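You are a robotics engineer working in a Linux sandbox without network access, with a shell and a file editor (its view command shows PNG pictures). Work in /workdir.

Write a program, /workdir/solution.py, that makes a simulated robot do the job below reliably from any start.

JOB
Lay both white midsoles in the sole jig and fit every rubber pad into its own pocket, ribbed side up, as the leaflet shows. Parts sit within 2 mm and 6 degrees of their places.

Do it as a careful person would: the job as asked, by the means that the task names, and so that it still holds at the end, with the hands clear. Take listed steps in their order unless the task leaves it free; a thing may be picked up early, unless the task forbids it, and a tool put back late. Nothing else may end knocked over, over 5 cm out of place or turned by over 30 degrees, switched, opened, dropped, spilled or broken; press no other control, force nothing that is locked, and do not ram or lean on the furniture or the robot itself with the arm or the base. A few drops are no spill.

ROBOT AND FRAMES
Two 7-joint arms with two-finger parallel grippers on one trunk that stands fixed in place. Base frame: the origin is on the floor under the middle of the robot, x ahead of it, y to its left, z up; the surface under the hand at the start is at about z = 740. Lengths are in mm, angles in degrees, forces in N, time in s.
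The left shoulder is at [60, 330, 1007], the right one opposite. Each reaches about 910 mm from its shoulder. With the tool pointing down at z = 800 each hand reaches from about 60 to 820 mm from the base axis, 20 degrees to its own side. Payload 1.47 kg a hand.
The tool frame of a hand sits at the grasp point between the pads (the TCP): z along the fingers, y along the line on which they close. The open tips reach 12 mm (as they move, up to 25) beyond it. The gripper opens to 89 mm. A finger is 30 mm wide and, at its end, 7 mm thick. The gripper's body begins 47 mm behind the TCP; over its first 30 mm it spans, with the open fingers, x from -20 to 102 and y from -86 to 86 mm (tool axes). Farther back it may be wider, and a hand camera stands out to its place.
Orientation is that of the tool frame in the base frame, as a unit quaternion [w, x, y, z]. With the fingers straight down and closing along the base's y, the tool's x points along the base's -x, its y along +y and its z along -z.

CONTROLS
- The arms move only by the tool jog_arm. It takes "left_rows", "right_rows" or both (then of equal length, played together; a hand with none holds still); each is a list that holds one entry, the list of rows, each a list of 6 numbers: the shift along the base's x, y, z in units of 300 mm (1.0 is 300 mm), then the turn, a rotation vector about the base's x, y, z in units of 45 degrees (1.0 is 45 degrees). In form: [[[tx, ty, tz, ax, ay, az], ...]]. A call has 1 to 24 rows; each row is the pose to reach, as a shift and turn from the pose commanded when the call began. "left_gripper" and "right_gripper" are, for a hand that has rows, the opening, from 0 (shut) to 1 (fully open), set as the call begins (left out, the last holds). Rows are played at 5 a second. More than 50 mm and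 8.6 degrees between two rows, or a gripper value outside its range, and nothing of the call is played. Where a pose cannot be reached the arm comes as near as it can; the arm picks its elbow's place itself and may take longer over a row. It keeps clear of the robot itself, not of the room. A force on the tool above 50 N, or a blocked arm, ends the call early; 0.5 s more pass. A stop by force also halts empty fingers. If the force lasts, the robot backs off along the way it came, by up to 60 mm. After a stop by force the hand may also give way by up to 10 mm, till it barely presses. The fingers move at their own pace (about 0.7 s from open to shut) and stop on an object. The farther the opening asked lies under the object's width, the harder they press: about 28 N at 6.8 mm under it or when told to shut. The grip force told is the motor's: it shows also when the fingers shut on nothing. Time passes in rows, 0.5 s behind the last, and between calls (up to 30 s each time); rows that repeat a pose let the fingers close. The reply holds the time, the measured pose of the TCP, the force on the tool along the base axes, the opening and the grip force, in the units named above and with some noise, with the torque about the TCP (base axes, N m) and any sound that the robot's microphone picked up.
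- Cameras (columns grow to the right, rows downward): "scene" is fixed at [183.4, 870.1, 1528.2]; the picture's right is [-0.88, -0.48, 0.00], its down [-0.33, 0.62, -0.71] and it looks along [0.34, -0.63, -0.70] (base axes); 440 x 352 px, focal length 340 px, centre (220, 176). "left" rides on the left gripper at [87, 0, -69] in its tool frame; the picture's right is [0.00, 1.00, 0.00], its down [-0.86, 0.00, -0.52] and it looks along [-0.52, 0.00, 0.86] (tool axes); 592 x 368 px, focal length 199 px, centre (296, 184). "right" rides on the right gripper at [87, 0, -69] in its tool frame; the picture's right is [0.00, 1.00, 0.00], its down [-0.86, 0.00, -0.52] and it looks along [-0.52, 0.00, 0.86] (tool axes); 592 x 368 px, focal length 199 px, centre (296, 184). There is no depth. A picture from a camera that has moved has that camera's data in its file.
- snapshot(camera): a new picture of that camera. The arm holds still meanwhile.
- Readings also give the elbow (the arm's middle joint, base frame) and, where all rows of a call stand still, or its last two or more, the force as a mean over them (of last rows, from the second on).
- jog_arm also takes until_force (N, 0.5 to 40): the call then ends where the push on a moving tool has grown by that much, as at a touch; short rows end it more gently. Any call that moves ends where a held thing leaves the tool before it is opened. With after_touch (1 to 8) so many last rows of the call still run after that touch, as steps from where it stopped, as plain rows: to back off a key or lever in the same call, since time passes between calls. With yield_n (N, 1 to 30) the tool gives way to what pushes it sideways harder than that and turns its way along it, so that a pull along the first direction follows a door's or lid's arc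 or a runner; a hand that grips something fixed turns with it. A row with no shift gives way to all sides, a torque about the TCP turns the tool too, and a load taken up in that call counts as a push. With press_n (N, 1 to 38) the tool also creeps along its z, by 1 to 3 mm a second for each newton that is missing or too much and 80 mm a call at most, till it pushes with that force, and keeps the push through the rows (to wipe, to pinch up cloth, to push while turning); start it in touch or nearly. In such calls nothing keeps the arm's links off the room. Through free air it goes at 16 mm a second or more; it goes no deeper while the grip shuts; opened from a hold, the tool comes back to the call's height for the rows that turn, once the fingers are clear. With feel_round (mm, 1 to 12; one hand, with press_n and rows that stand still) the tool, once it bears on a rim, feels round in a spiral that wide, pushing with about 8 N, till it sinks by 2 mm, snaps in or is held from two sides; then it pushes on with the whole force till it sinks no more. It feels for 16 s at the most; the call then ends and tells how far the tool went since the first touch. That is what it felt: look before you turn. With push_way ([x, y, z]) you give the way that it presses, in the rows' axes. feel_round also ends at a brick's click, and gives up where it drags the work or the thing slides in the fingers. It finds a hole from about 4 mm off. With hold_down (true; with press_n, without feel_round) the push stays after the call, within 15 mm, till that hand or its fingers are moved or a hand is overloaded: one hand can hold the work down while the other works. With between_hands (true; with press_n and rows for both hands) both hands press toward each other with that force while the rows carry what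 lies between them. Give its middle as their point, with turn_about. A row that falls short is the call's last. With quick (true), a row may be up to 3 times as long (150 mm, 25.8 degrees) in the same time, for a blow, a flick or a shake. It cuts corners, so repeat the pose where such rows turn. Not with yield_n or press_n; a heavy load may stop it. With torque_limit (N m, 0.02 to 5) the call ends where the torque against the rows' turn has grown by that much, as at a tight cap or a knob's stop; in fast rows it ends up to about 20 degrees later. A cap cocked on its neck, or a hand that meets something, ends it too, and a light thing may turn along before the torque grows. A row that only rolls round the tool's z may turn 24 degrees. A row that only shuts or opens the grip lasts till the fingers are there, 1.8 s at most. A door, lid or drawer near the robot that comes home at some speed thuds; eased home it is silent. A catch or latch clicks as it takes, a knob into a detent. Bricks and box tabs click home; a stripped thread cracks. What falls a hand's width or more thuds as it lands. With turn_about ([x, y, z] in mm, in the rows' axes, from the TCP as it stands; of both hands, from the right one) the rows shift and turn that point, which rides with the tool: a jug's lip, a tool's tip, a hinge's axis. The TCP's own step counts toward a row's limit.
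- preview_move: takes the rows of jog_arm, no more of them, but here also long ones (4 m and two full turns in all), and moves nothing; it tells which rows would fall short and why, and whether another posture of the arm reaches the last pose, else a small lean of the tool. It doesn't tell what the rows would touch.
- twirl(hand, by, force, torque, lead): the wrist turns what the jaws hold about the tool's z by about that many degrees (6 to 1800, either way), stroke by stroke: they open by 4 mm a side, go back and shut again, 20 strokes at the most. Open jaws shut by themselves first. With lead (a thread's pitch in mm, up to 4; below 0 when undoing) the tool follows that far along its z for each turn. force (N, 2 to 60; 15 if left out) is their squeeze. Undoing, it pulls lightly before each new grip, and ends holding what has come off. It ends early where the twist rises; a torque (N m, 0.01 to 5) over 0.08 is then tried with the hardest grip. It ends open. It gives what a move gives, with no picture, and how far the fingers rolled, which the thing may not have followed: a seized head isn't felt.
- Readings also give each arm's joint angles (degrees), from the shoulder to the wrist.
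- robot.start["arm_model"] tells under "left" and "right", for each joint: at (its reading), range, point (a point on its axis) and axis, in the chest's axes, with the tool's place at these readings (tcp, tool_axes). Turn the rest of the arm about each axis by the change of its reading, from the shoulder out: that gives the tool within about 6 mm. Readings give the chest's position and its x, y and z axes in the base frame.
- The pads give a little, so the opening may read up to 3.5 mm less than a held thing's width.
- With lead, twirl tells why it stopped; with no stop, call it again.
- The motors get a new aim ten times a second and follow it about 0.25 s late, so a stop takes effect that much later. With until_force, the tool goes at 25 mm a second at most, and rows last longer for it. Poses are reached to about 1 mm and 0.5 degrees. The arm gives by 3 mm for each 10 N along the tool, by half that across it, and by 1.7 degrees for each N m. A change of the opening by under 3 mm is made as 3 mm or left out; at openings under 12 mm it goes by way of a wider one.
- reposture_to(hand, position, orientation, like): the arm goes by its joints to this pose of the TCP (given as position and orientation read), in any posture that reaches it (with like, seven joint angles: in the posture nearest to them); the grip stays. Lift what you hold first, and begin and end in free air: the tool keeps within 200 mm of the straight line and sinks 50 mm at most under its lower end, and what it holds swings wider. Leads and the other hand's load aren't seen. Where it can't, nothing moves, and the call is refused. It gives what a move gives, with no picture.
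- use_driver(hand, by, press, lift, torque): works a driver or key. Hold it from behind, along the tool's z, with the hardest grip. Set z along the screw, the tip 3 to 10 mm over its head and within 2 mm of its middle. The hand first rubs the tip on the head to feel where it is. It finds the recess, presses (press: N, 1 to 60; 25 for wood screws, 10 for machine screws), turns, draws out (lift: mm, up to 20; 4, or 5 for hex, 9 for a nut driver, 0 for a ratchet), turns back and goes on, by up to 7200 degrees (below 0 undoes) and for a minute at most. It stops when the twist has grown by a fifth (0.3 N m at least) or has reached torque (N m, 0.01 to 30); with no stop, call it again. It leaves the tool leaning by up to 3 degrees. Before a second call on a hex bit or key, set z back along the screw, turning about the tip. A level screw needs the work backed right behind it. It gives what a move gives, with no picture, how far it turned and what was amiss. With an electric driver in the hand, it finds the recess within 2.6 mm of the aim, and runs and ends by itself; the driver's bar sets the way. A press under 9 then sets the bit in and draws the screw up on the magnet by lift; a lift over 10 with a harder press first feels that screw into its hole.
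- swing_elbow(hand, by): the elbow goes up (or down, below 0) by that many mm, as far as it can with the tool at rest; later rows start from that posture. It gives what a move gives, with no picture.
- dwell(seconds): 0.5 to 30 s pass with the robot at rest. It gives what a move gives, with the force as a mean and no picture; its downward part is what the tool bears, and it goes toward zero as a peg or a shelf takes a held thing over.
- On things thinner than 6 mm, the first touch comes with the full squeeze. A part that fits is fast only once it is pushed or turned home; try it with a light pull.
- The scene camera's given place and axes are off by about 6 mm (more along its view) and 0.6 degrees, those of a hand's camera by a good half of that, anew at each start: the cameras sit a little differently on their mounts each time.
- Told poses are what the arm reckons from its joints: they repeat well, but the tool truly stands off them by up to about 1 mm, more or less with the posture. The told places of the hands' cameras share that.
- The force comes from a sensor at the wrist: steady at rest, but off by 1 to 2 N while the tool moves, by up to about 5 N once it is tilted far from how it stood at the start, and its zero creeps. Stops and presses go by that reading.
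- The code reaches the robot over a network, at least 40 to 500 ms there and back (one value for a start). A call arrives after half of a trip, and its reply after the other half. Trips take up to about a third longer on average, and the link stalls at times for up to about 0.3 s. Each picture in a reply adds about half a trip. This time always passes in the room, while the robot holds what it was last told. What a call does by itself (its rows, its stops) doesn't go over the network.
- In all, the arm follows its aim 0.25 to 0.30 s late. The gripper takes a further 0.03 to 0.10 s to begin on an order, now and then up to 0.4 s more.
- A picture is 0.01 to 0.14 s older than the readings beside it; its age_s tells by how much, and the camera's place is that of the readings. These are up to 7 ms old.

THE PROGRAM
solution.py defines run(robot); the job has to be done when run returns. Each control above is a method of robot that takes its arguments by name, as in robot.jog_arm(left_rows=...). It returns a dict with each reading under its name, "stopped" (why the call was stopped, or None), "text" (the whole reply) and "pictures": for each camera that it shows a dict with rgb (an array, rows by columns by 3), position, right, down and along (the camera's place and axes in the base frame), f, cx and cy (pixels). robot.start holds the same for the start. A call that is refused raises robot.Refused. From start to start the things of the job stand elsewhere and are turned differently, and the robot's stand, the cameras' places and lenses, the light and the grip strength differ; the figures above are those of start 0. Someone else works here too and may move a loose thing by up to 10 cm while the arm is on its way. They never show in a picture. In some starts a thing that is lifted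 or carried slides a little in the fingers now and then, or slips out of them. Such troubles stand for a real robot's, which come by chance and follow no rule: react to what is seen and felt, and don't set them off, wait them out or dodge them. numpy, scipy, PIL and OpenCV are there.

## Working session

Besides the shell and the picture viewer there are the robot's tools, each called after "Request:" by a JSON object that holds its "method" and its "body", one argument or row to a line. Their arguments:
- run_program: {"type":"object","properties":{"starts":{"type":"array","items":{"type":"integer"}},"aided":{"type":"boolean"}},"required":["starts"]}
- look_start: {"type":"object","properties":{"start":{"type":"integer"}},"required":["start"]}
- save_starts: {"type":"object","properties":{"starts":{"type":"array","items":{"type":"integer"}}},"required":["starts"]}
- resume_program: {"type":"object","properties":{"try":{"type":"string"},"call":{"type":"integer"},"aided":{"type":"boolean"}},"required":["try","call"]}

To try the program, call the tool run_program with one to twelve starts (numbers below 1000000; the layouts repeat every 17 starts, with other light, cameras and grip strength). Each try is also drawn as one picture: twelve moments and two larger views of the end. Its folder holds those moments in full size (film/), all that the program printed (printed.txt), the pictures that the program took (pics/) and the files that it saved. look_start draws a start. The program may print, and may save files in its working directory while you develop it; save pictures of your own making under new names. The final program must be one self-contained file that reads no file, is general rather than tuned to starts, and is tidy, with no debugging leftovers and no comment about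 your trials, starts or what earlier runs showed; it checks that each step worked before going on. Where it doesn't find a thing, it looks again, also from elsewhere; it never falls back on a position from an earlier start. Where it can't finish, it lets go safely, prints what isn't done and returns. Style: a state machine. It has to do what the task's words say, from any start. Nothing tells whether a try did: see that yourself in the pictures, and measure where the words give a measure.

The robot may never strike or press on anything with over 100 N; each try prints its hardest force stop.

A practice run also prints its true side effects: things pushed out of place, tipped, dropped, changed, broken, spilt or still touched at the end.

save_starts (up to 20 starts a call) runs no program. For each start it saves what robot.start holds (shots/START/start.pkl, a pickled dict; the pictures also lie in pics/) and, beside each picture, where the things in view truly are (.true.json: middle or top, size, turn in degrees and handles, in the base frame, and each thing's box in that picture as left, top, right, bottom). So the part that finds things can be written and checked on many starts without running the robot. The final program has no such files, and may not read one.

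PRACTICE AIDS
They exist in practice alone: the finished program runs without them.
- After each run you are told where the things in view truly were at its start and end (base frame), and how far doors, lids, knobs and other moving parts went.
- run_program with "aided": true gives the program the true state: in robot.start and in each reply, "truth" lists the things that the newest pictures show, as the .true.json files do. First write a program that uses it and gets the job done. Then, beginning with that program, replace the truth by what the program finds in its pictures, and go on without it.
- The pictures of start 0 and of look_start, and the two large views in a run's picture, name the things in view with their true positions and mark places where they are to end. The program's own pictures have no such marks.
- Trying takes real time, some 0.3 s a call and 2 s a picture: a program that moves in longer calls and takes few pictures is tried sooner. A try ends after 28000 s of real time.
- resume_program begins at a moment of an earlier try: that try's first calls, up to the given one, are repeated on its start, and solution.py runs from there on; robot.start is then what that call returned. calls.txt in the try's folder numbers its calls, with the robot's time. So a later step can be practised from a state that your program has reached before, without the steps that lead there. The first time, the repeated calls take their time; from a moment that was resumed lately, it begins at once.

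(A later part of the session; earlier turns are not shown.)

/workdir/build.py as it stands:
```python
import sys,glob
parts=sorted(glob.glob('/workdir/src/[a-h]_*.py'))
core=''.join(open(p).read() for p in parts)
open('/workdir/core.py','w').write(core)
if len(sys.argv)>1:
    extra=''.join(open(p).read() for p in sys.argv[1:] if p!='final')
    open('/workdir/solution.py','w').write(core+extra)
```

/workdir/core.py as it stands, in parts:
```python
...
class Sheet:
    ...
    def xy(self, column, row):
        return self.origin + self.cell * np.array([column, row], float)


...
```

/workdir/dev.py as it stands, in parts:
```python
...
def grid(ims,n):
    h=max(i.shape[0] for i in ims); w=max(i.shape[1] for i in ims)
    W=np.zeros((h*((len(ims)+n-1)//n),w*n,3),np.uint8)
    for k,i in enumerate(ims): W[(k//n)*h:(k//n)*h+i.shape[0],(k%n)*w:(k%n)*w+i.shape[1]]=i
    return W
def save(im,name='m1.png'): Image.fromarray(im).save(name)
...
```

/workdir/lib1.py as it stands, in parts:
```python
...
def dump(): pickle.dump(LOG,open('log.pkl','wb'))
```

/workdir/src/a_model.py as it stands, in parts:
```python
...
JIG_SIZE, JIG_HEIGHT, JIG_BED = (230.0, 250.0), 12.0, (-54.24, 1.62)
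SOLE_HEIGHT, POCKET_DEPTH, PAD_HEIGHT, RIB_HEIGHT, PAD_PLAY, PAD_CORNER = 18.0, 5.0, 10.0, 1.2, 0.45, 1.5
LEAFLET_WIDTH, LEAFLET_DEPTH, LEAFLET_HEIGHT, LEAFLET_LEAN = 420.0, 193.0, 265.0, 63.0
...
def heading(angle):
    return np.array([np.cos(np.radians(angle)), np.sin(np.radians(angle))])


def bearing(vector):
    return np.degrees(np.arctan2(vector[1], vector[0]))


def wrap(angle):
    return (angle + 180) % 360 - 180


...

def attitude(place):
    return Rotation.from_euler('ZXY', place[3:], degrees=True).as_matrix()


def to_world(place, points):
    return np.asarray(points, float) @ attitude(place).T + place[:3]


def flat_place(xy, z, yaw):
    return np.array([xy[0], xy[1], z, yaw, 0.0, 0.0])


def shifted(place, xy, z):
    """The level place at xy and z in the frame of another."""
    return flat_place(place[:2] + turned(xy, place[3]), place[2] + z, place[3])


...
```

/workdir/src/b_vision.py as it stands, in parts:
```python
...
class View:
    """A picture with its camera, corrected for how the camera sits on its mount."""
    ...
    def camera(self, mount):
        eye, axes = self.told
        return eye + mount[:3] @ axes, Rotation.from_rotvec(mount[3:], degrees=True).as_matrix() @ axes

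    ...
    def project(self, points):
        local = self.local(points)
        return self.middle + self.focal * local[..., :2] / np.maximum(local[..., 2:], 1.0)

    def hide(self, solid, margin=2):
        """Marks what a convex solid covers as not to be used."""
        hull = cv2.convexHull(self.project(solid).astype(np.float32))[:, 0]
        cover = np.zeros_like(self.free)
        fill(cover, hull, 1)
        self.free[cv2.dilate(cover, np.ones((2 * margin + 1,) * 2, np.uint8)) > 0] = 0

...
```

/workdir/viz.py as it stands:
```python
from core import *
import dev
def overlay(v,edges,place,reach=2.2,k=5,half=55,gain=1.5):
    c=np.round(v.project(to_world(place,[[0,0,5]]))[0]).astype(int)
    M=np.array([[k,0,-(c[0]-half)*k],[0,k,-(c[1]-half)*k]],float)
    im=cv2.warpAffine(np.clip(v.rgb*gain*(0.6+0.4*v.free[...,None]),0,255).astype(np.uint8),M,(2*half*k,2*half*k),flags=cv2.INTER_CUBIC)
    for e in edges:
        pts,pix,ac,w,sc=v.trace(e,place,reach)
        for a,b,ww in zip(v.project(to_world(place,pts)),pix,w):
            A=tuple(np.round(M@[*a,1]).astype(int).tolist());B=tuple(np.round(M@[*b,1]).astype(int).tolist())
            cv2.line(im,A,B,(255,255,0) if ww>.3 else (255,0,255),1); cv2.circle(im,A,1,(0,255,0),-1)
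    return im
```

```bash
cd /workdir && sed -i 's/18.0, 5.0, 10.0, 1.2, 0.45, 1.5/18.0, 5.0, 10.0, 1.2, 0.55, 1.8/' src/a_model.py && cat > src/c_arm.py <<'E'

# ---------------------------------------------------------------- the arms

FULL_OPENING = 88.9
SHOULDER, WRIST_BACK, WRIST_OUT, STRETCH = np.array([60.0, 330.0, 1007.0]), 247.0, 76.0, 640.0
POINTING_DOWN = np.diag([-1.0, 1.0, -1.0])


def tip_length(opening):
    """How far the finger tips reach beyond the TCP."""
    return float(np.interp(opening, (0, 12.9, 26.9, 39.9, 52.8, 70.7, 88.9), (24.4, 25.1, 24.9, 24.3, 22.5, 18.4, 12.2)))


def block(xs, ys, zs):
    return np.array(list(product(xs, ys, zs)), float)


def finger_solids(opening):
    """The fingers and their levers as convex solids in the tool frame."""
    tip, face = tip_length(opening), opening / 2
    solids = [block((-15, 15), (face, face + 7), (tip, tip - 12)),
              block((-15, 15), (face, face + 12.5), (tip - 11, tip - 44)),
              np.vstack([block((-16, 16), (face + 4, face + 24), (tip - 34, tip - 50)),
                         block((-16, 16), (5, min(face + 51, 86)), (-47, -62))])]
    return solids + [solid * (1, -1, 1) for solid in solids]


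PALM = block((-26, 26), (-55, 55), (-47, -90))
HAND_BULK = np.vstack([PALM, block((-38, 38), (-55, 0, 55), (-90, -120, -150)), block((75, 110), (-13, 13), (-63, -97)),
                       block((-58,), (-20, 20), (-80, -117)), block((-45, 45), (-45, 45), (-200, -250, -300))])


class Pose(namedtuple('Pose', 'xyz yaw lean')):
    """A tool pose. At yaw 0 the camera rides on the robot's side; lean is the way and angle the tips swing out."""

    @property
    def axes(self):
        swing = Rotation.from_rotvec((self.lean[1], -self.lean[0], 0), degrees=True)
        return (swing * Rotation.from_euler('z', self.yaw, degrees=True)).as_matrix() @ POINTING_DOWN

    def moved(self, x=0.0, y=0.0, z=0.0):
        return self._replace(xyz=self.xyz + (x, y, z))

    def at_z(self, z):
        return self.moved(z=z - self.xyz[2])

    def world(self, points):
        return np.asarray(points, float) @ self.axes.T + self.xyz

    def toward(self, other, share):
        return Pose(*(a + (b - a) * share for a, b in zip(self, other)))

    def steps_to(self, other, stride, turn):
        angle = abs(other.yaw - self.yaw) + np.linalg.norm(other.lean - self.lean)
        count = int(max(1, np.ceil(np.linalg.norm(other.xyz - self.xyz) / stride), np.ceil(angle / turn)))
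        return [self.toward(other, (k + 1) / count) for k in range(count)]

    def overhang(self, opening):
        """How far the lowest corner of the fingers lies under the TCP."""
        return self.xyz[2] - self.world(np.vstack(finger_solids(opening)[::3]))[:, 2].min()


def upright(xyz, yaw):
    return Pose(np.array(xyz, float), float(yaw), np.zeros(2))


class Arm:
    def __init__(self, robot, name):
        self.robot, self.name, self.side = robot, name, 1 if name == 'left' else -1
        self.shoulder = SHOULDER * (1, self.side, 1)
        self.reply, self.mount = robot.start, np.zeros(6)
        turn = self.side * (self.read('joint angles')[6] + 180)
        self.aim = upright(self.read('position'), self.outward(self.read('position')) + turn)
        self.aim = self.pose
        self.eye = (robot.start['pictures'][name]['position'] - self.aim.xyz) @ self.aim.axes

    def read(self, what):
        return np.array(self.reply[f'{self.name}_{what}'], float)

    @property
    def opening(self):
        return float(self.read('gripper_width'))

    @property
    def pose(self):
        axes = Rotation.from_quat(np.roll(self.read('orientation'), -1)).as_matrix()
        angle = np.degrees(np.arctan2(np.linalg.norm(axes[:2, 2]), -axes[2, 2]))
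        lean = angle * heading(bearing(axes[:, 2]))
        level = Pose(np.zeros(3), 0.0, lean).axes
        yaw = -bearing(level.T @ axes[:, 0])
        return Pose(self.read('position'), self.aim.yaw + wrap(yaw - self.aim.yaw), lean)

    def outward(self, xy):
        return bearing(np.asarray(xy[:2]) - self.shoulder[:2])

    def unwound(self, pose):
        """The same pose, with its yaw counted within the range of the wrist."""
        out = self.outward(pose.xyz)
        return pose._replace(yaw=out + self.side * (self.side * (pose.yaw - out) % 360))

    def slack(self, pose):
        """How much farther the arm could stretch, and how much farther the wrist could turn."""
        along = pose.axes[:, 2]
        wrist = pose.xyz - WRIST_BACK * along - self.shoulder
        axial = wrist @ along
        radial = np.linalg.norm(wrist - axial * along) - WRIST_OUT
        out = self.outward(pose.xyz)
        turn = self.side * (pose.yaw - out)
        sideways = abs(pose.lean @ heading(out + 90))
        return min(STRETCH - np.hypot(axial, radial), radial - 130), min(turn, 360 - turn) - 12 - sideways

    def reaches(self, pose):
        return min(self.slack(pose)) >= 0

    def play(self, poses, opening=None, **options):
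        """Runs through the poses; returns why it stopped early, if it did."""
        for first in range(0, len(poses), 20):
            part, back = poses[first:first + 20], self.aim.axes.T
            rows = [np.r_[(pose.xyz - self.aim.xyz) / 300,
                          Rotation.from_matrix(pose.axes @ back).as_rotvec(degrees=True) / 45].tolist() for pose in part]
            if opening is not None:
                options[f'{self.name}_gripper'] = float(np.clip(opening / FULL_OPENING, 0, 1))
            self.reply = self.robot.jog_arm(**{f'{self.name}_rows': [rows]}, **options)
            self.aim = part[-1]
            stopped = self.reply['stopped']
            if stopped or 'press_n' in options:
                self.aim = self.pose
                return stopped
        return None

    def move(self, *goals, opening=None, stride=40):
        poses = []
        for begin, goal in zip((self.aim, *goals), goals):
            poses += begin.steps_to(goal, stride, 8)
        return self.play(poses + poses[-1:], opening)

    def set_opening(self, opening):
        self.play([self.aim] * 3, opening)

    def touch(self, goal, force):
        """Goes toward the goal until the tool meets something; tells whether it did."""
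        return self.play(self.aim.steps_to(goal, 1.5, 8), until_force=force) is not None

    def look(self):
        view = View(self.robot.snapshot(camera=self.name)['pictures'][self.name], self.mount)
        axes = self.pose.axes
        for solid in (*finger_solids(self.opening), PALM):
            view.hide((solid - self.eye) @ axes.T + view.told[0] + self.mount[:3] @ (view.told[1] - view.axes))
        return view

E
python build.py; cat > t5.py <<'E'
from viz import *
import pickle
Q,D,K=pickle.load(open('jig_outline.pkl','rb'))
L=pickle.load(open('runs/006_start15/log.pkl','rb'))
ims=[]
for l in L[3:9]:
    v=View(l['pic'],D[l['hand']]); R=Rotation.from_quat(np.roll(l['pose'][1],-1)).as_matrix()
    im=np.clip(l['pic']['rgb']*1.8,0,255).astype(np.uint8).copy()
    for s in (*finger_solids(l['width']),PALM):
        h=cv2.convexHull(v.project(s@R.T+l['pose'][0]).astype(np.float32)).astype(np.int32)
        cv2.polylines(im,[h],True,(255,0,0),1)
    ims.append(cv2.resize(im[170:],None,fx=1.5,fy=1.5))
dev.save(dev.grid(ims,2))
E
python t5.py
```

```text
(no output)
```

View /workdir/m1.png

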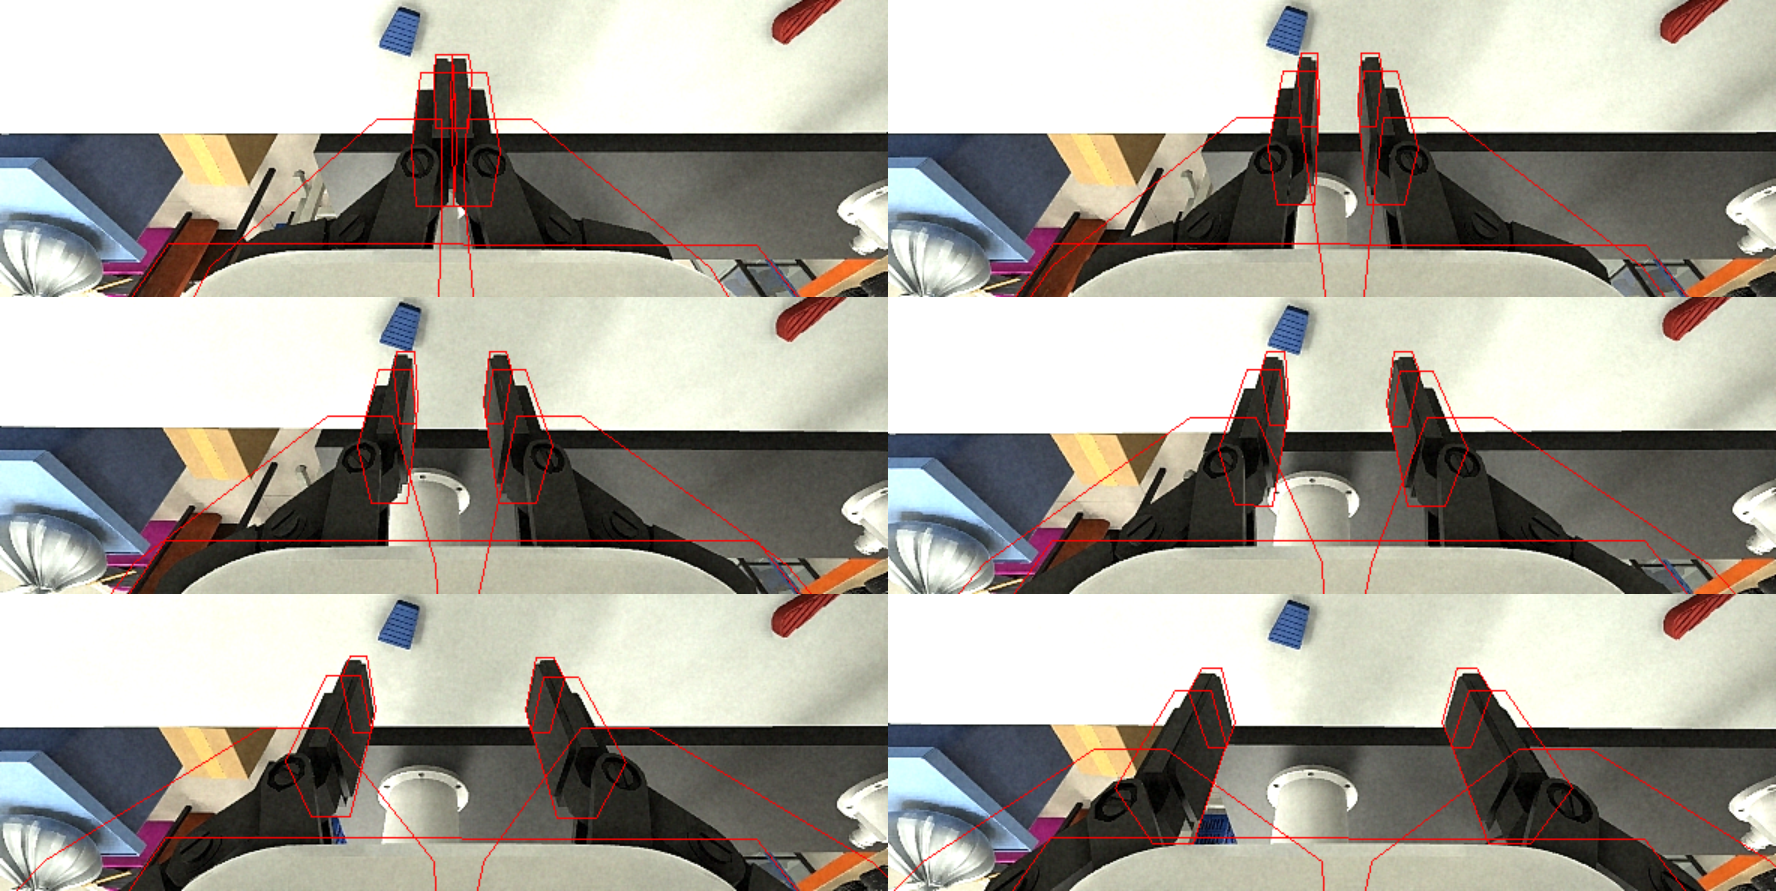

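```bash
cd /workdir && python - <<'E'
p='src/c_arm.py'; s=open(p).read()
s=s.replace("""        swing = Rotation.from_rotvec((self.lean[1], -self.lean[0], 0), degrees=True)
        return (swing * Rotation.from_euler('z', self.yaw, degrees=True)).as_matrix() @ POINTING_DOWN
""","""        return rotation((self.lean[1], -self.lean[0], 0)) @ rotation((0, 0, self.yaw)) @ POINTING_DOWN
""")
s=s.replace("""        self.eye = (robot.start['pictures'][name]['position'] - self.aim.xyz) @ self.aim.axes
""","""        eye, axes = View(robot.start['pictures'][name], self.mount).told
        self.eye, self.lens = (eye - self.aim.xyz) @ self.aim.axes, axes @ self.aim.axes
""")
s=s.replace("""        axes = self.pose.axes
        for solid in (*finger_solids(self.opening), PALM):
            view.hide((solid - self.eye) @ axes.T + view.told[0] + self.mount[:3] @ (view.told[1] - view.axes))
        return view
""","""        for solid in (*finger_solids(self.opening), PALM):
            view.hide(self.pose.world(solid), 1 if self.mount.any() else 7)
        return view
""")
s=s.replace("""HAND_BULK = np.vstack([PALM, block((-38, 38), (-55, 0, 55), (-90, -120, -150)), block((75, 110), (-13, 13), (-63, -97)),
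                       block((-58,), (-20, 20), (-80, -117)), block((-45, 45), (-45, 45), (-200, -250, -300))])
""","""HAND_BULK = np.vstack([block((-26, 0, 26), (-55, -20, 20, 55), (-47, -68)),
                       block((-38, 0, 38), (-55, -20, 20, 55), (-90, -120, -150)),
                       block((60, 85, 110), (-13, 13), (-63, -97)), block((-58,), (-20, 20), (-80, -117)),
                       block((-42, 0, 42), (-42, 0, 42), (-180, -215, -250, -290))])
""")
open(p,'w').write(s)
p='src/a_model.py'; s=open(p).read()
s=s.replace("""def attitude(place):
    return Rotation.from_euler('ZXY', place[3:], degrees=True).as_matrix()
""","""def rotation(vector):
    return cv2.Rodrigues(np.radians(np.array(vector, float)))[0]


def attitude(place):
    return rotation((0, 0, place[3])) @ rotation((place[4], place[5], 0))
""")
open(p,'w').write(s)
p='src/b_vision.py'; s=open(p).read()
s=s.replace("Rotation.from_rotvec(mount[3:], degrees=True).as_matrix() @ axes","rotation(mount[3:]) @ axes")
open(p,'w').write(s)
E
cat > src/d_room.py <<'E'

# ---------------------------------------------------------------- the room and ways through it

CRUISE = 46.0  # above the table: clears the jig with soles and pads in it
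NO_LOAD = np.zeros((0, 3))


class Room:
    """What is known of the table and the things on it."""

    def __init__(self):
        self.table, self.jig, self.leaflet = 740.0, None, None
        self.loose, self.soles, self.fitted = [], {}, set()

    def leaflet_solid(self):
        ridge = LEAFLET_HEIGHT / np.tan(np.radians(LEAFLET_LEAN))
        ends = (-LEAFLET_WIDTH / 2, LEAFLET_WIDTH / 2)
        return to_world(self.leaflet, np.vstack([block(ends, (0, LEAFLET_DEPTH), (0,)),
                                                 block(ends, (ridge,), (LEAFLET_HEIGHT,))]))

    def leaflet_gap(self, points):
        if self.leaflet is None:
            return np.inf
        x, y, z = ((points - self.leaflet[:3]) @ attitude(self.leaflet)).T
        c, s = heading(LEAFLET_LEAN)
        return np.max([z * c - y * s, np.abs(x) - LEAFLET_WIDTH / 2, z - LEAFLET_HEIGHT, y - LEAFLET_DEPTH], 0).min()

    def clear(self, pose, opening, load=NO_LOAD, margin=10.0):
        """Whether the hand and its load keep off the leaflet, and the hand's body above all that lies on the table."""
        bulk = pose.world(HAND_BULK)
        rest = pose.world(np.vstack([*finger_solids(opening), load]))
        return bulk[:, 2].min() > self.table + 38 and self.leaflet_gap(np.vstack([bulk, rest])) > margin

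    def lifted(self, pose, opening, load=NO_LOAD):
        lowest = min(pose.xyz[2] - pose.overhang(opening), pose.world(load)[:, 2].min(initial=np.inf))
        return pose.moved(z=max(0.0, self.table + CRUISE - lowest))

    def route(self, arm, goal, opening, load=NO_LOAD):
        """A way up, across and down to the goal, drawn back toward the robot where the leaflet is in the way."""
        first, last = (self.lifted(pose, opening, load) for pose in (arm.aim, goal))
        ways = []
        for back in (0, 50, 100, 170, 250):
            limit = max(max(first.xyz[0], last.xyz[0]) - back, min(first.xyz[0], last.xyz[0]) - back / 2, 400)
            corners = [first, *(pose.moved(x=min(0, limit - pose.xyz[0])) for pose in (first, last)), last]
            across = [self.lifted(pose, opening, load) for a, b in zip(corners, corners[1:])
                      if np.abs(np.hstack(a) - np.hstack(b)).max() > 0.01 for pose in a.steps_to(b, 35, 7.5)]
            if all(self.clear(pose, opening, load, 6) for pose in across):
                ways.append([first, *across, goal])
                if all(min(arm.slack(pose)) > -8 for pose in across):
                    return ways[-1]
        return ways[0] if ways else None

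    def sight(self, arm, target, height, ahead, yaws=None):
        """The pose from which the hand's camera has the target best in view, and what speaks against it."""
        out = heading(arm.outward(target))
        if yaws is None:
            yaws = arm.outward(target) + arm.side * np.arange(30, 331, 30)
        best = None, np.inf
        for lean, back, yaw in product((0, 16, 32, 44), (0, 30, 60, 100, 150), yaws):
            cost = back + 1.2 * lean + 0.06 * abs(yaw - arm.aim.yaw)
            if cost >= best[1]:
                continue
            pose = Pose(np.zeros(3), yaw, lean * out)
            eye = target + np.r_[-ahead * heading(yaw) - back * out, height]
            pose = self.lifted(pose.moved(*(eye - pose.world(arm.eye))), FULL_OPENING / 2)
            right, down, along = arm.lens @ ((target - pose.world(arm.eye)) @ pose.axes)
            in_view = abs(right) < 0.9 * along and -0.72 * along < down < 0.15 * along
            line = np.linspace(pose.world(arm.eye), target, 12)
            if in_view and arm.reaches(pose) and self.clear(pose, FULL_OPENING, margin=14) and self.leaflet_gap(line) > 4:
                best = pose, cost
        return best

E
cat > exp_rec.py <<'E'
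import pickle
class Spy:
    def __init__(s,robot): s.r=robot; s.start=robot.start; s.log=[]; s.tag=''; s.last=robot.start; s.things={}; s.note(robot.start)
    def note(s,r):
        t=r.get('truth') or []
        for x in (t['things'] if isinstance(t,dict) else t): s.things[(x['name'],tuple(x['centre']))]=x
    def jog_arm(s,**k):
        s.last=s.r.jog_arm(**k)
        if s.last['stopped']: print('STOP',s.tag,s.last['stopped'])
        return s.last
    def snapshot(s,camera):
        r=s.r.snapshot(camera=camera); s.note(r)
        s.log.append(dict(tag=s.tag,hand=camera,pic=r['pictures'][camera],reply={k:v for k,v in s.last.items() if k not in('pictures','truth','text','arm_model')})); return r
def run(robot):
    robot=Spy(robot); room=Room(); arms=[Arm(robot,n) for n in('left','right')]
    def park(a):
        p=upright((330,470*a.side,1035),0); out=a.outward(p.xyz)
        a.move(a.aim.at_z(max(a.aim.xyz[2],900)),p._replace(yaw=out+a.side*np.clip(a.side*(a.aim.yaw-out),25,335)))
    def go(a,p):
        w=room.route(a,p,a.opening)
        if w is None: print('no route',robot.tag); return False
        a.move(*w); e=a.pose
        err=np.linalg.norm(e.xyz-p.xyz),abs(e.yaw-p.yaw),np.linalg.norm(e.lean-p.lean)
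        if max(err)>1.5: print('off',robot.tag,a.name,np.round(np.hstack(p)),np.round(err,1),np.round(a.slack(p)),a.read('joint angles'))
        return True
    for a in arms: a.move(a.aim.at_z(max(1035,a.aim.xyz[2])))
    park(arms[1])
    for a in arms:
        for x,y,t in ((400,100,25),(660,100,25),(690,420,25),(420,420,25),(450,330,90),(690,330,90),(690,330,270)):
            p=upright((x,y*a.side,1035),0); p=p._replace(yaw=a.outward(p.xyz)+a.side*t)
            robot.tag='survey'; go(a,p); a.look()
        park(a)
    T=list(robot.things.values())
    lf=[t for t in T if t['name']=='leaflet']; print('leaflets',[(t['centre'],t['yaw']) for t in lf])
    j=[t for t in T if t['name']=='sole jig'][0]; room.jig=flat_place(j['centre'],740,j['yaw'])
    lf=min(lf,key=lambda t:abs(t['centre'][1]-j['centre'][1]))
    room.leaflet=shifted(flat_place(lf['centre'],740,lf['yaw']),(0,-96.5),0)
    for a in arms:
        c=room.jig[:3]+(0,0,12)
        for t in (40,130,230,320):
            p,cost=room.sight(a,c,190,60,[a.outward(c)+a.side*t]); robot.tag='jig'
            if p is None: print('no jig sight',a.name,t); continue
            if go(a,p): a.look()
        for t in sorted(T,key=lambda t:t['centre'][0]):
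            if (t['centre'][1]>20)!=(a.side>0) or not (t['name']=='midsole' or 'pad' in t['name'] or 'plate' in t['name']): continue
            c=np.array([*t['centre'][:2],750.]); robot.tag=(t['name'],t['centre'],t['yaw'])
            p,cost=room.sight(a,c,*((170,65) if t['name']=='midsole' else (120,20)))
            if p is None: print('no sight',robot.tag); continue
            if go(a,p): a.look()
        park(a)
    pickle.dump(dict(log=robot.log,things=T,start={k:v for k,v in robot.start.items()}),open('log.pkl','wb'))
E
python build.py exp_rec.py && python -c "import solution"
```

```text
(no output)
```

Request:
{"method": "run_program", "body": {
  "starts": [1],
  "aided": true
}}

```text
start 1: the program ran to its end; ended at 144 s after 83 calls; force stops 0; side effects: none; picture: runs/009_start1/film.png
truly, at the start (base frame, mm): sole jig middle [590.0, 10.0, 753.0], turned -90.0 degrees; midsole middle [562.0, 200.0, 749.0], turned -79.0 degrees; heel pad middle [715.0, 206.0, 745.0], turned -13.0 degrees; arch plate middle [702.0, 308.0, 745.0], turned 170.0 degrees; inner ball pad middle [619.0, -333.0, 745.0], turned -120.0 degrees; outer ball pad middle [597.0, 344.0, 745.0], turned 62.0 degrees; flex pad middle [704.0, -361.0, 745.0], turned 23.0 degrees; toe pad middle [363.0, 187.0, 745.0], turned 69.0 degrees; midsole middle [611.0, -176.0, 749.0], turned -95.0 degrees; heel pad middle [765.0, -276.0, 745.0], turned 96.0 degrees; arch plate middle [550.0, -283.0, 745.0], turned -58.0 degrees; inner ball pad middle [442.0, 354.0, 745.0], turned -91.0 degrees; outer ball pad middle [755.0, -11.0, 745.0], turned 160.0 degrees; flex pad middle [768.0, 319.0, 745.0], turned -79.0 degrees; toe pad middle [889.0, -348.0, 745.0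], turned 83.0 degrees
truly, at the end (base frame, mm): sole jig middle [590.0, 10.0, 753.0], turned -90.0 degrees; midsole middle [562.0, 200.0, 749.0], turned -79.0 degrees; heel pad middle [715.0, 206.0, 745.0], turned -13.0 degrees; arch plate middle [702.0, 308.0, 745.0], turned 170.0 degrees; inner ball pad middle [619.0, -333.0, 745.0], turned -120.0 degrees; outer ball pad middle [597.0, 344.0, 745.0], turned 62.0 degrees; flex pad middle [704.0, -361.0, 745.0], turned 23.0 degrees; toe pad middle [363.0, 187.0, 745.0], turned 69.0 degrees; midsole middle [611.0, -176.0, 749.0], turned -95.0 degrees; heel pad middle [765.0, -276.0, 745.0], turned 96.0 degrees; arch plate middle [550.0, -283.0, 745.0], turned -58.0 degrees; inner ball pad middle [442.0, 354.0, 745.0], turned -91.0 degrees; outer ball pad middle [755.0, -11.0, 745.0], turned 160.0 degrees; flex pad middle [768.0, 319.0, 745.0], turned -79.0 degrees; toe pad middle [889.0, -348.0, 745.0], turned 83.0 degrees; heel lift middle [500.0, 528.0, 743.0], turned -88.0 degrees
leaflets [([889.0, 10.0, 873.0], -90.0)]
off ('outer ball pad', [755.0, -11.0, 745.0], 160.0) right [ 689.   -5.  810. -185.    0.    0.] [34.8 10.4  0.3] [  6. 135.] [175.3 -84.8 -90.3  53.1 -85.9  92.8  64.3]
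off ('heel pad', [765.0, -276.0, 745.0], 96.0) right [ 699. -281.  810. -176.    0.    0.] [35.4 10.5  0.4] [ 73. 168.] [137.4 -84.4 -89.2  76.9 -84.9  91.7  40.5]
off ('toe pad', [889.0, -348.0, 745.0], 83.0) right [ 873. -347.  814. -181.   32.   -1.] [35.1 10.6  0.2] [ 22. 168.] [ 147.   -91.7  -91.    51.9 -103.4   58.3   34.4]
```

```bash
cd /workdir && python - <<'E'
import pickle, numpy as np
np.set_printoptions(linewidth=200,suppress=True)
D=pickle.load(open('runs/009_start1/log.pkl','rb'))
for l in D['log']:
    h=l['hand']; r=l['reply']
    print(str(l['tag'])[:22].ljust(22),h[0],np.round(r[h+'_position']),np.round(r[h+'_joint angles']),np.round(r[h+'_elbow']),r['t'])
m=D['start']['arm_model']['right']; print(m)
E
sed -n 40,70p runs/009_start1/calls.txt | cut -c1-220
```

```text
survey                 l [ 399.  100. 1035.] [  44.  -14.   -9.  120.   -2.   74. -153.] [  53.  348. 1304.] 6.3
survey                 l [ 660.  100. 1035.] [  28.   40.  -13.   50.    9.   91. -159.] [ 266.  236. 1200.] 9.2
survey                 l [ 690.  420. 1034.] [   5.   39.  -24.   54.   15.   90. -162.] [ 281.  333. 1206.] 12.6
survey                 l [ 420.  420. 1035.] [  17.  -24.  -26.  127.  -10.   75. -145.] [  -5.  373. 1294.] 15.5
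survey                 l [ 450.  330. 1035.] [ 13. -18. -12. 124.  -4.  74. -86.] [  23.  350. 1302.] 18.3
survey                 l [ 690.  330. 1035.] [  7.  35. -12.  58.   7.  88. -93.] [ 269.  315. 1219.] 21.0
survey                 l [ 690.  330. 1035.] [ 22.  39. -39.  58.  24.  90.  79.] [ 273.  282. 1210.] 27.8
survey                 r [ 400. -100. 1035.] [  88.  -20.  -47.  119.  -15.   76. -142.] [  96. -400. 1294.] 34.5
survey                 r [ 660. -100. 1035.] [  43.   46.  -49.   50.   33.   95. -168.] [ 258. -199. 1187.] 37.5
survey                 r [ 690. -420. 1035.] [  18.   46.  -56.   53.   37.   95. -170.] [ 294. -298. 1188.] 40.8
survey                 r [ 420. -420. 1035.] [  48.  -35.  -48.  125.  -26.   81. -131.] [  -5. -459. 1267.] 43.8
survey                 r [ 450. -330. 1035.] [ 42. -22. -36. 123. -13.  75. -78.] [  29. -399. 1295.] 46.5
survey                 r [ 690. -330. 1035.] [  22.   39.  -40.   58.   24.   90. -101.] [ 274. -281. 1208.] 49.3
survey                 r [ 690. -330. 1035.] [ 31.  49. -66.  56.  44.  97.  71.] [ 285. -249. 1185.] 56.2
jig                    l [616.  15. 873.] [ 169.  -62. -109.   75.  -58.   82. -114.] [ 331.  330. 1130.] 68.2
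jig                    l [585.  36. 873.] [ 164.  -50. -116.   88.  -46.   72.  -26.] [ 303.  348. 1178.] 72.0
jig                    l [565.   1. 873.] [ 171.  -46. -122.   89.  -41.   68.   76.] [ 294.  321. 1191.] 76.2
jig                    l [600. -15. 873.] [ 175.  -56. -118.   76.  -49.   76.  166.] [ 319.  305. 1151.] 79.9
('toe pad', [363.0, 18 l [369. 120. 809.] [121. -29. -90. 146. -45.  44. 162.] [ 179.  426. 1262.] 82.9
('inner ball pad', [44 l [447. 287. 809.] [ 99. -37. -93. 141. -52.  50. 137.] [ 139.  499. 1239.] 85.7
('midsole', [562.0, 20 l [568. 179. 851.] [ 138.  -42. -111.  109.  -45.   62.  152.] [ 250.  434. 1211.] 88.0
('outer ball pad', [59 l [599. 278. 809.] [ 131.  -49. -115.  107.  -52.   60.  130.] [ 250.  476. 1184.] 90.2
('arch plate', [702.0, l [700. 242. 810.] [ 152.  -61. -121.   76.  -52.   70.  122.] [ 319.  418. 1124.] 92.4
('heel pad', [715.0, 2 l [703. 140. 809.] [ 165.  -66. -121.   66.  -54.   75.  119.] [ 340.  358. 1103.] 94.3
('flex pad', [768.0, 3 l [767. 252. 809.] [ 168.  -74. -125.   42.  -53.   81.  111.] [ 352.  349. 1062.] 96.5
jig                    r [617.   7. 872.] [ 175.  -59. -117.   71.  -51.   79. -118.] [ 326. -304. 1138.] 109.8
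jig                    r [587. -16. 872.] [ 170.  -48. -122.   86.  -42.   70.  -28.] [ 301. -326. 1182.] 113.5
jig                    r [564.  18. 872.] [ 174.  -49. -121.   85.  -44.   71.   76.] [ 302. -312. 1179.] 117.7
jig                    r [598.  35. 872.] [ 175.  -67. -104.   70.  -63.   86.  169.] [ 338. -303. 1110.] 121.5
('arch plate', [550.0, r [ 578. -223.  809.] [ 129.  -64. -100.  109.  -68.   73.  167.] [ 269. -505. 1127.] 124.4
('midsole', [611.0, -1 r [ 616. -155.  850.] [ 144.  -64. -100.   93.  -64.   80.  157.] [ 307. -446. 1126.] 126.4
('inner ball pad', [61 r [ 619. -266.  809.] [ 130.  -68. -101.  100.  -69.   76.  135.] [ 274. -509. 1110.] 128.6
('flex pad', [704.0, - r [ 707. -294.  810.] [ 143.  -72. -106.   74.  -68.   81.  125.] [ 316. -460. 1084.] 130.6
('outer ball pad', [75 r [690. -39. 810.] [175. -85. -90.  53. -86.  93.  64.] [ 355. -301. 1033.] 133.9
('heel pad', [765.0, - r [ 700. -316.  809.] [137. -84. -89.  77. -85.  92.  40.] [ 310. -489. 1036.] 136.8
('toe pad', [889.0, -3 r [ 874. -383.  814.] [ 147.  -92.  -91.   52. -103.   58.   34.] [ 334. -446.  997.] 139.4
{'at': [78.62, -33.71, -44.2, 117.81, -22.88, 87.94, -139.5], 'range': [[-175.0, 175.0], [-116.0, 118.0], [-175.0, 175.0], [-3.0, 181.0], [-175.0, 175.0], [-95.0, 178.0], [-175.0, 175.0]], 'point': [[60.0, -330.0, 0.0], [60.0, -330.0, 0.0], [27.9, -489.4, 243.7], [70.0, -465.9, 264.6], [351.6, -264.7, 323.6], [351.6, -264.7, 323.6], [409.5, -215.4, 226.6]], 'axis': [[0.0, 0.0, 1.0], [-0.9804, 0.1972, 0.0], [-0.1095, -0.544, 0.8319], [-0.5884, 0.71, 0.3869], [0.7596, 0.6493, -0.0362], [-0.6498, 0.7601, -0.0019], [0.001, -0.0016, -1.0]], 'slides': [False, False, False, False, False, False, False], 'tcp': [409.6, -215.7, 76.8], 'tool_axes': [[-1.0, -0.0006, -0.001], [-0.0005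, 1.0, -0.0016], [0.001, -0.0016, -1.0]]}
40 72.1 s snapshot
41 76.2 s jog_arm
42 76.3 s snapshot
43 79.9 s jog_arm
44 80.0 s snapshot
45 82.9 s jog_arm
46 83.0 s snapshot
47 85.7 s jog_arm
48 85.8 s snapshot
49 88.0 s jog_arm
50 88.1 s snapshot
51 90.2 s jog_arm
52 90.3 s snapshot
53 92.4 s jog_arm
54 92.4 s snapshot
55 94.3 s jog_arm
56 94.4 s snapshot
57 96.5 s jog_arm
58 96.5 s snapshot
59 100.7 s jog_arm
60 105.3 s jog_arm
61 109.8 s jog_arm
62 109.8 s snapshot
63 113.5 s jog_arm
64 113.6 s snapshot
65 117.7 s jog_arm
66 117.8 s snapshot
67 121.5 s jog_arm
68 121.5 s snapshot
69 124.4 s jog_arm
70 124.5 s snapshot
```

View /workdir/runs/009_start1/film.png

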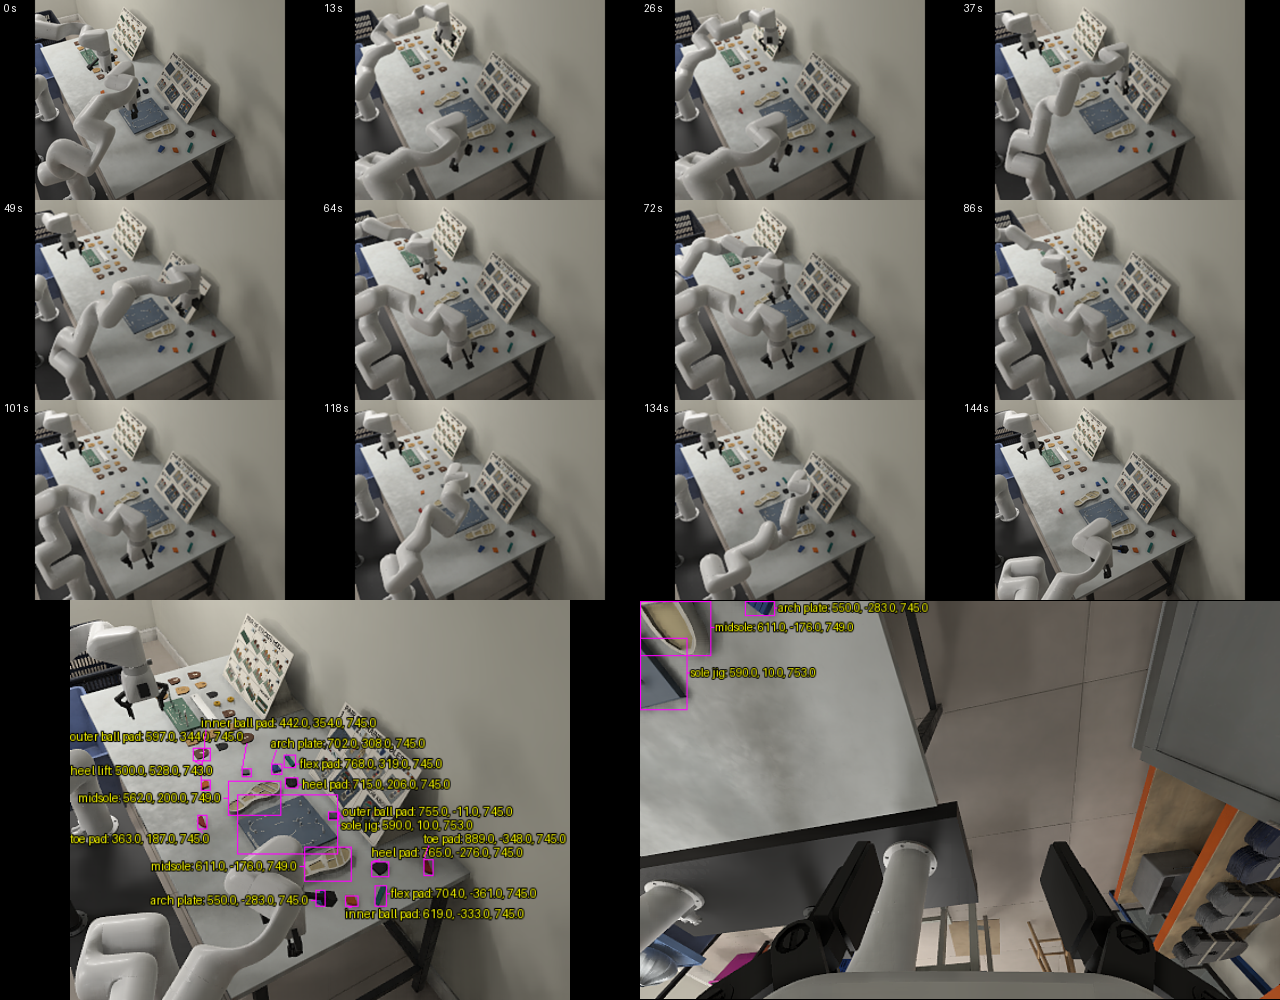

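```bash
cd /workdir && python - <<'E'
p='src/c_arm.py'; s=open(p).read()
s=s.replace("""            if stopped or 'press_n' in options:
                self.aim = self.pose
                return stopped
        return None
""","""            if stopped or 'press_n' in options or self.pose.gap_to(self.aim) > 4:
                self.aim = self.pose
                return stopped or 'not there'
        return None
""")
s=s.replace("""    def steps_to(self, other, stride, turn):
""","""    def gap_to(self, other):
        return float(np.abs(np.hstack(self) - np.hstack(other)).max())

    def steps_to(self, other, stride, turn):
""")
s=s.replace("""    def look(self):
""","""    @property
    def swivel(self):
        \"\"\"How far the elbow has swung out of its upright posture.\"\"\"
        return abs(self.read('joint angles')[2])

    def raise_elbow(self):
        self.reply = self.robot.swing_elbow(hand=self.name, by=300)
        self.aim = self.pose

    def reposture(self):
        \"\"\"Takes up the upright posture anew; the tool swings about on the way.\"\"\"
        out = self.outward(self.aim.xyz)
        like = [-self.side * out, 5, 0, 115, 0, 60, self.side * (self.aim.yaw - out) - 180]
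        self.reply = self.robot.reposture_to(hand=self.name, position=self.read('position').tolist(),
                                             orientation=self.read('orientation').tolist(), like=[float(a) for a in like])
        self.aim = self.unwound(self.pose)

    def look(self):
""")
open(p,'w').write(s)
p='src/d_room.py'; s=open(p).read()
s=s.replace("if np.abs(np.hstack(a) - np.hstack(b)).max() > 0.01 for","if a.gap_to(b) > 0.01 for")
open(p,'w').write(s)
p='exp_rec.py'; s=open(p).read()
s=s.replace("""    def snapshot(""","""    def swing_elbow(s,**k):
        h=k['hand']; a=s.last; s.last=s.r.swing_elbow(**k); print('swing',h,a[h+'_joint angles'],s.last[h+'_joint angles'],round(s.last['t']-a['t'],1),np.round(np.subtract(s.last[h+'_position'],a[h+'_position']),1),s.last['stopped']); return s.last
    def reposture_to(s,**k):
        h=k['hand']; a=s.last; s.last=s.r.reposture_to(**k); print('repo',h,a[h+'_joint angles'],s.last[h+'_joint angles'],round(s.last['t']-a['t'],1),s.last['stopped']); return s.last
    def snapshot(""")
s=s.replace("upright((330,470*a.side,1035),0)","upright((480,470*a.side,950),0)")
s=s.replace("""        a.move(a.aim.at_z(max(a.aim.xyz[2],900)),p._replace(yaw=out+a.side*np.clip(a.side*(a.aim.yaw-out),25,335)))
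""","""        go(a,p._replace(yaw=out+a.side*np.clip(a.side*(a.aim.yaw-out),40,320)))
        if a.swivel>60: a.reposture()
""")
s=s.replace("""        a.move(*w); e=a.pose
""","""        if 35<a.swivel<90: a.raise_elbow()
        why=a.play(w+w[-1:]); e=a.pose
        if why: print(why)
""")
s=s.replace("w=room.route(a,p,a.opening)","w=room.route(a,p,a.opening)\n        if w: w=[q for x,y in zip([a.aim]+w,w) if x.gap_to(y)>.01 for q in x.steps_to(y,40,8)]")
open(p,'w').write(s)
E
python build.py exp_rec.py && python -c "import solution"
```

```text
(no output)
```

Request:
{"method": "run_program", "body": {
  "starts": [1],
  "aided": true
}}

```text
start 1: the program ran to its end; ended at 137 s after 91 calls; force stops 0; side effects: none; picture: runs/010_start1/film.png
truly, at the start (base frame, mm): sole jig middle [590.0, 10.0, 753.0], turned -90.0 degrees; midsole middle [562.0, 200.0, 749.0], turned -79.0 degrees; heel pad middle [715.0, 206.0, 745.0], turned -13.0 degrees; arch plate middle [702.0, 308.0, 745.0], turned 170.0 degrees; inner ball pad middle [619.0, -333.0, 745.0], turned -120.0 degrees; outer ball pad middle [597.0, 344.0, 745.0], turned 62.0 degrees; flex pad middle [704.0, -361.0, 745.0], turned 23.0 degrees; toe pad middle [363.0, 187.0, 745.0], turned 69.0 degrees; midsole middle [611.0, -176.0, 749.0], turned -95.0 degrees; heel pad middle [765.0, -276.0, 745.0], turned 96.0 degrees; arch plate middle [550.0, -283.0, 745.0], turned -58.0 degrees; inner ball pad middle [442.0, 354.0, 745.0], turned -91.0 degrees; outer ball pad middle [755.0, -11.0, 745.0], turned 160.0 degrees; flex pad middle [768.0, 319.0, 745.0], turned -79.0 degrees; toe pad middle [889.0, -348.0, 745.0], turned 83.0 degrees
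truly, at the end (base frame, mm): sole jig middle [590.0, 10.0, 753.0], turned -90.0 degrees; midsole middle [562.0, 200.0, 749.0], turned -79.0 degrees; heel pad middle [715.0, 206.0, 745.0], turned -13.0 degrees; arch plate middle [702.0, 308.0, 745.0], turned 170.0 degrees; inner ball pad middle [619.0, -333.0, 745.0], turned -120.0 degrees; outer ball pad middle [597.0, 344.0, 745.0], turned 62.0 degrees; flex pad middle [704.0, -361.0, 745.0], turned 23.0 degrees; midsole middle [611.0, -176.0, 749.0], turned -95.0 degrees; heel pad middle [765.0, -276.0, 745.0], turned 96.0 degrees; arch plate middle [550.0, -283.0, 745.0], turned -58.0 degrees; inner ball pad middle [442.0, 354.0, 745.0], turned -91.0 degrees; outer ball pad middle [755.0, -11.0, 745.0], turned 160.0 degrees; flex pad middle [768.0, 319.0, 745.0], turned -79.0 degrees; toe pad middle [889.0, -348.0, 745.0], turned 83.0 degrees; heel lift middle [500.0, 528.0, 743.0], turned -88.0 degrees; rubber top piece middle [586.0, 528.0, 743.0], turned -93.0 degrees
swing right [78.6, -33.7, -44.2, 117.8, -22.9, 87.9, -139.5] [38.8, -22.5, -16.5, 118.9, -6.4, 82.8, -155.7] 1.5 [-0.2  0.1 -0.2] None
swing left [21.7, 38.8, -39.2, 58.1, 23.2, 89.8, 79.1] [17.8, 37.1, -31.5, 58.1, 18.2, 88.9, 81.3] 1.2 [0.1 0.  0.1] None
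swing right [19.0, -5.1, -36.4, 124.5, -3.7, 59.6, -137.1] [19.0, -5.1, -36.4, 124.5, -3.7, 59.6, -137.1] 0.9 [-0.1 -0.2  0. ] None
swing right [21.9, 39.2, -40.0, 57.6, 23.8, 90.3, 78.9] [18.5, 37.7, -33.1, 57.6, 19.3, 89.4, 80.9] 1.2 [ 0.2 -0.1  0.2] None
leaflets [([889.0, 10.0, 873.0], -90.0)]
swing left [22.3, -5.2, -39.8, 124.3, -3.7, 59.9, 74.7] [22.3, -5.2, -39.8, 124.3, -3.7, 59.9, 74.7] 0.9 [0.  0.1 0.1] None
swing left [62.5, 47.2, -45.5, 77.0, 34.1, 69.3, 123.5] [41.5, 38.8, -12.6, 78.5, 8.8, 63.3, 136.5] 1.6 [0.2 0.3 0.4] None
swing right [24.5, -5.5, -41.7, 124.4, -4.3, 59.8, 75.1] [24.5, -5.5, -41.7, 124.4, -4.3, 59.8, 75.1] 0.9 [0. 0. 0.] None
swing right [63.0, 50.3, -46.6, 72.6, 36.1, 71.9, 123.5] [45.4, 41.9, -16.6, 74.2, 12.2, 65.7, 135.0] 1.5 [-0.4  0.2  0.2] None
```

```bash
cd /workdir && python - <<'E'
p='src/c_arm.py'; s=open(p).read()
s=s.replace("""        \"\"\"How far the elbow has swung out of its upright posture.\"\"\"
        return abs(self.read('joint angles')[2])
""","""        \"\"\"How far the elbow stands to the side of its upright posture.\"\"\"
        return abs((self.read('elbow') - self.shoulder)[:2] @ heading(self.outward(self.aim.xyz) + 90))

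    @property
    def wound_up(self):
        return abs(self.read('joint angles')[2]) > 85
""")
open(p,'w').write(s)
p='exp_rec.py'; s=open(p).read()
s=s.replace("if a.swivel>60: a.reposture()","if a.wound_up: a.reposture()").replace("if 35<a.swivel<90: a.raise_elbow()","if a.swivel>70 and not a.wound_up: a.raise_elbow()")
s=s.replace("print('swing',h,a[h+'_joint angles'],s.last[h+'_joint angles'],round(s.last['t']-a['t'],1),np.round(np.subtract(s.last[h+'_position'],a[h+'_position']),1),s.last['stopped']);","")
open(p,'w').write(s)
E
python build.py exp_rec.py && python -c "import solution"
```

```text
(no output)
```

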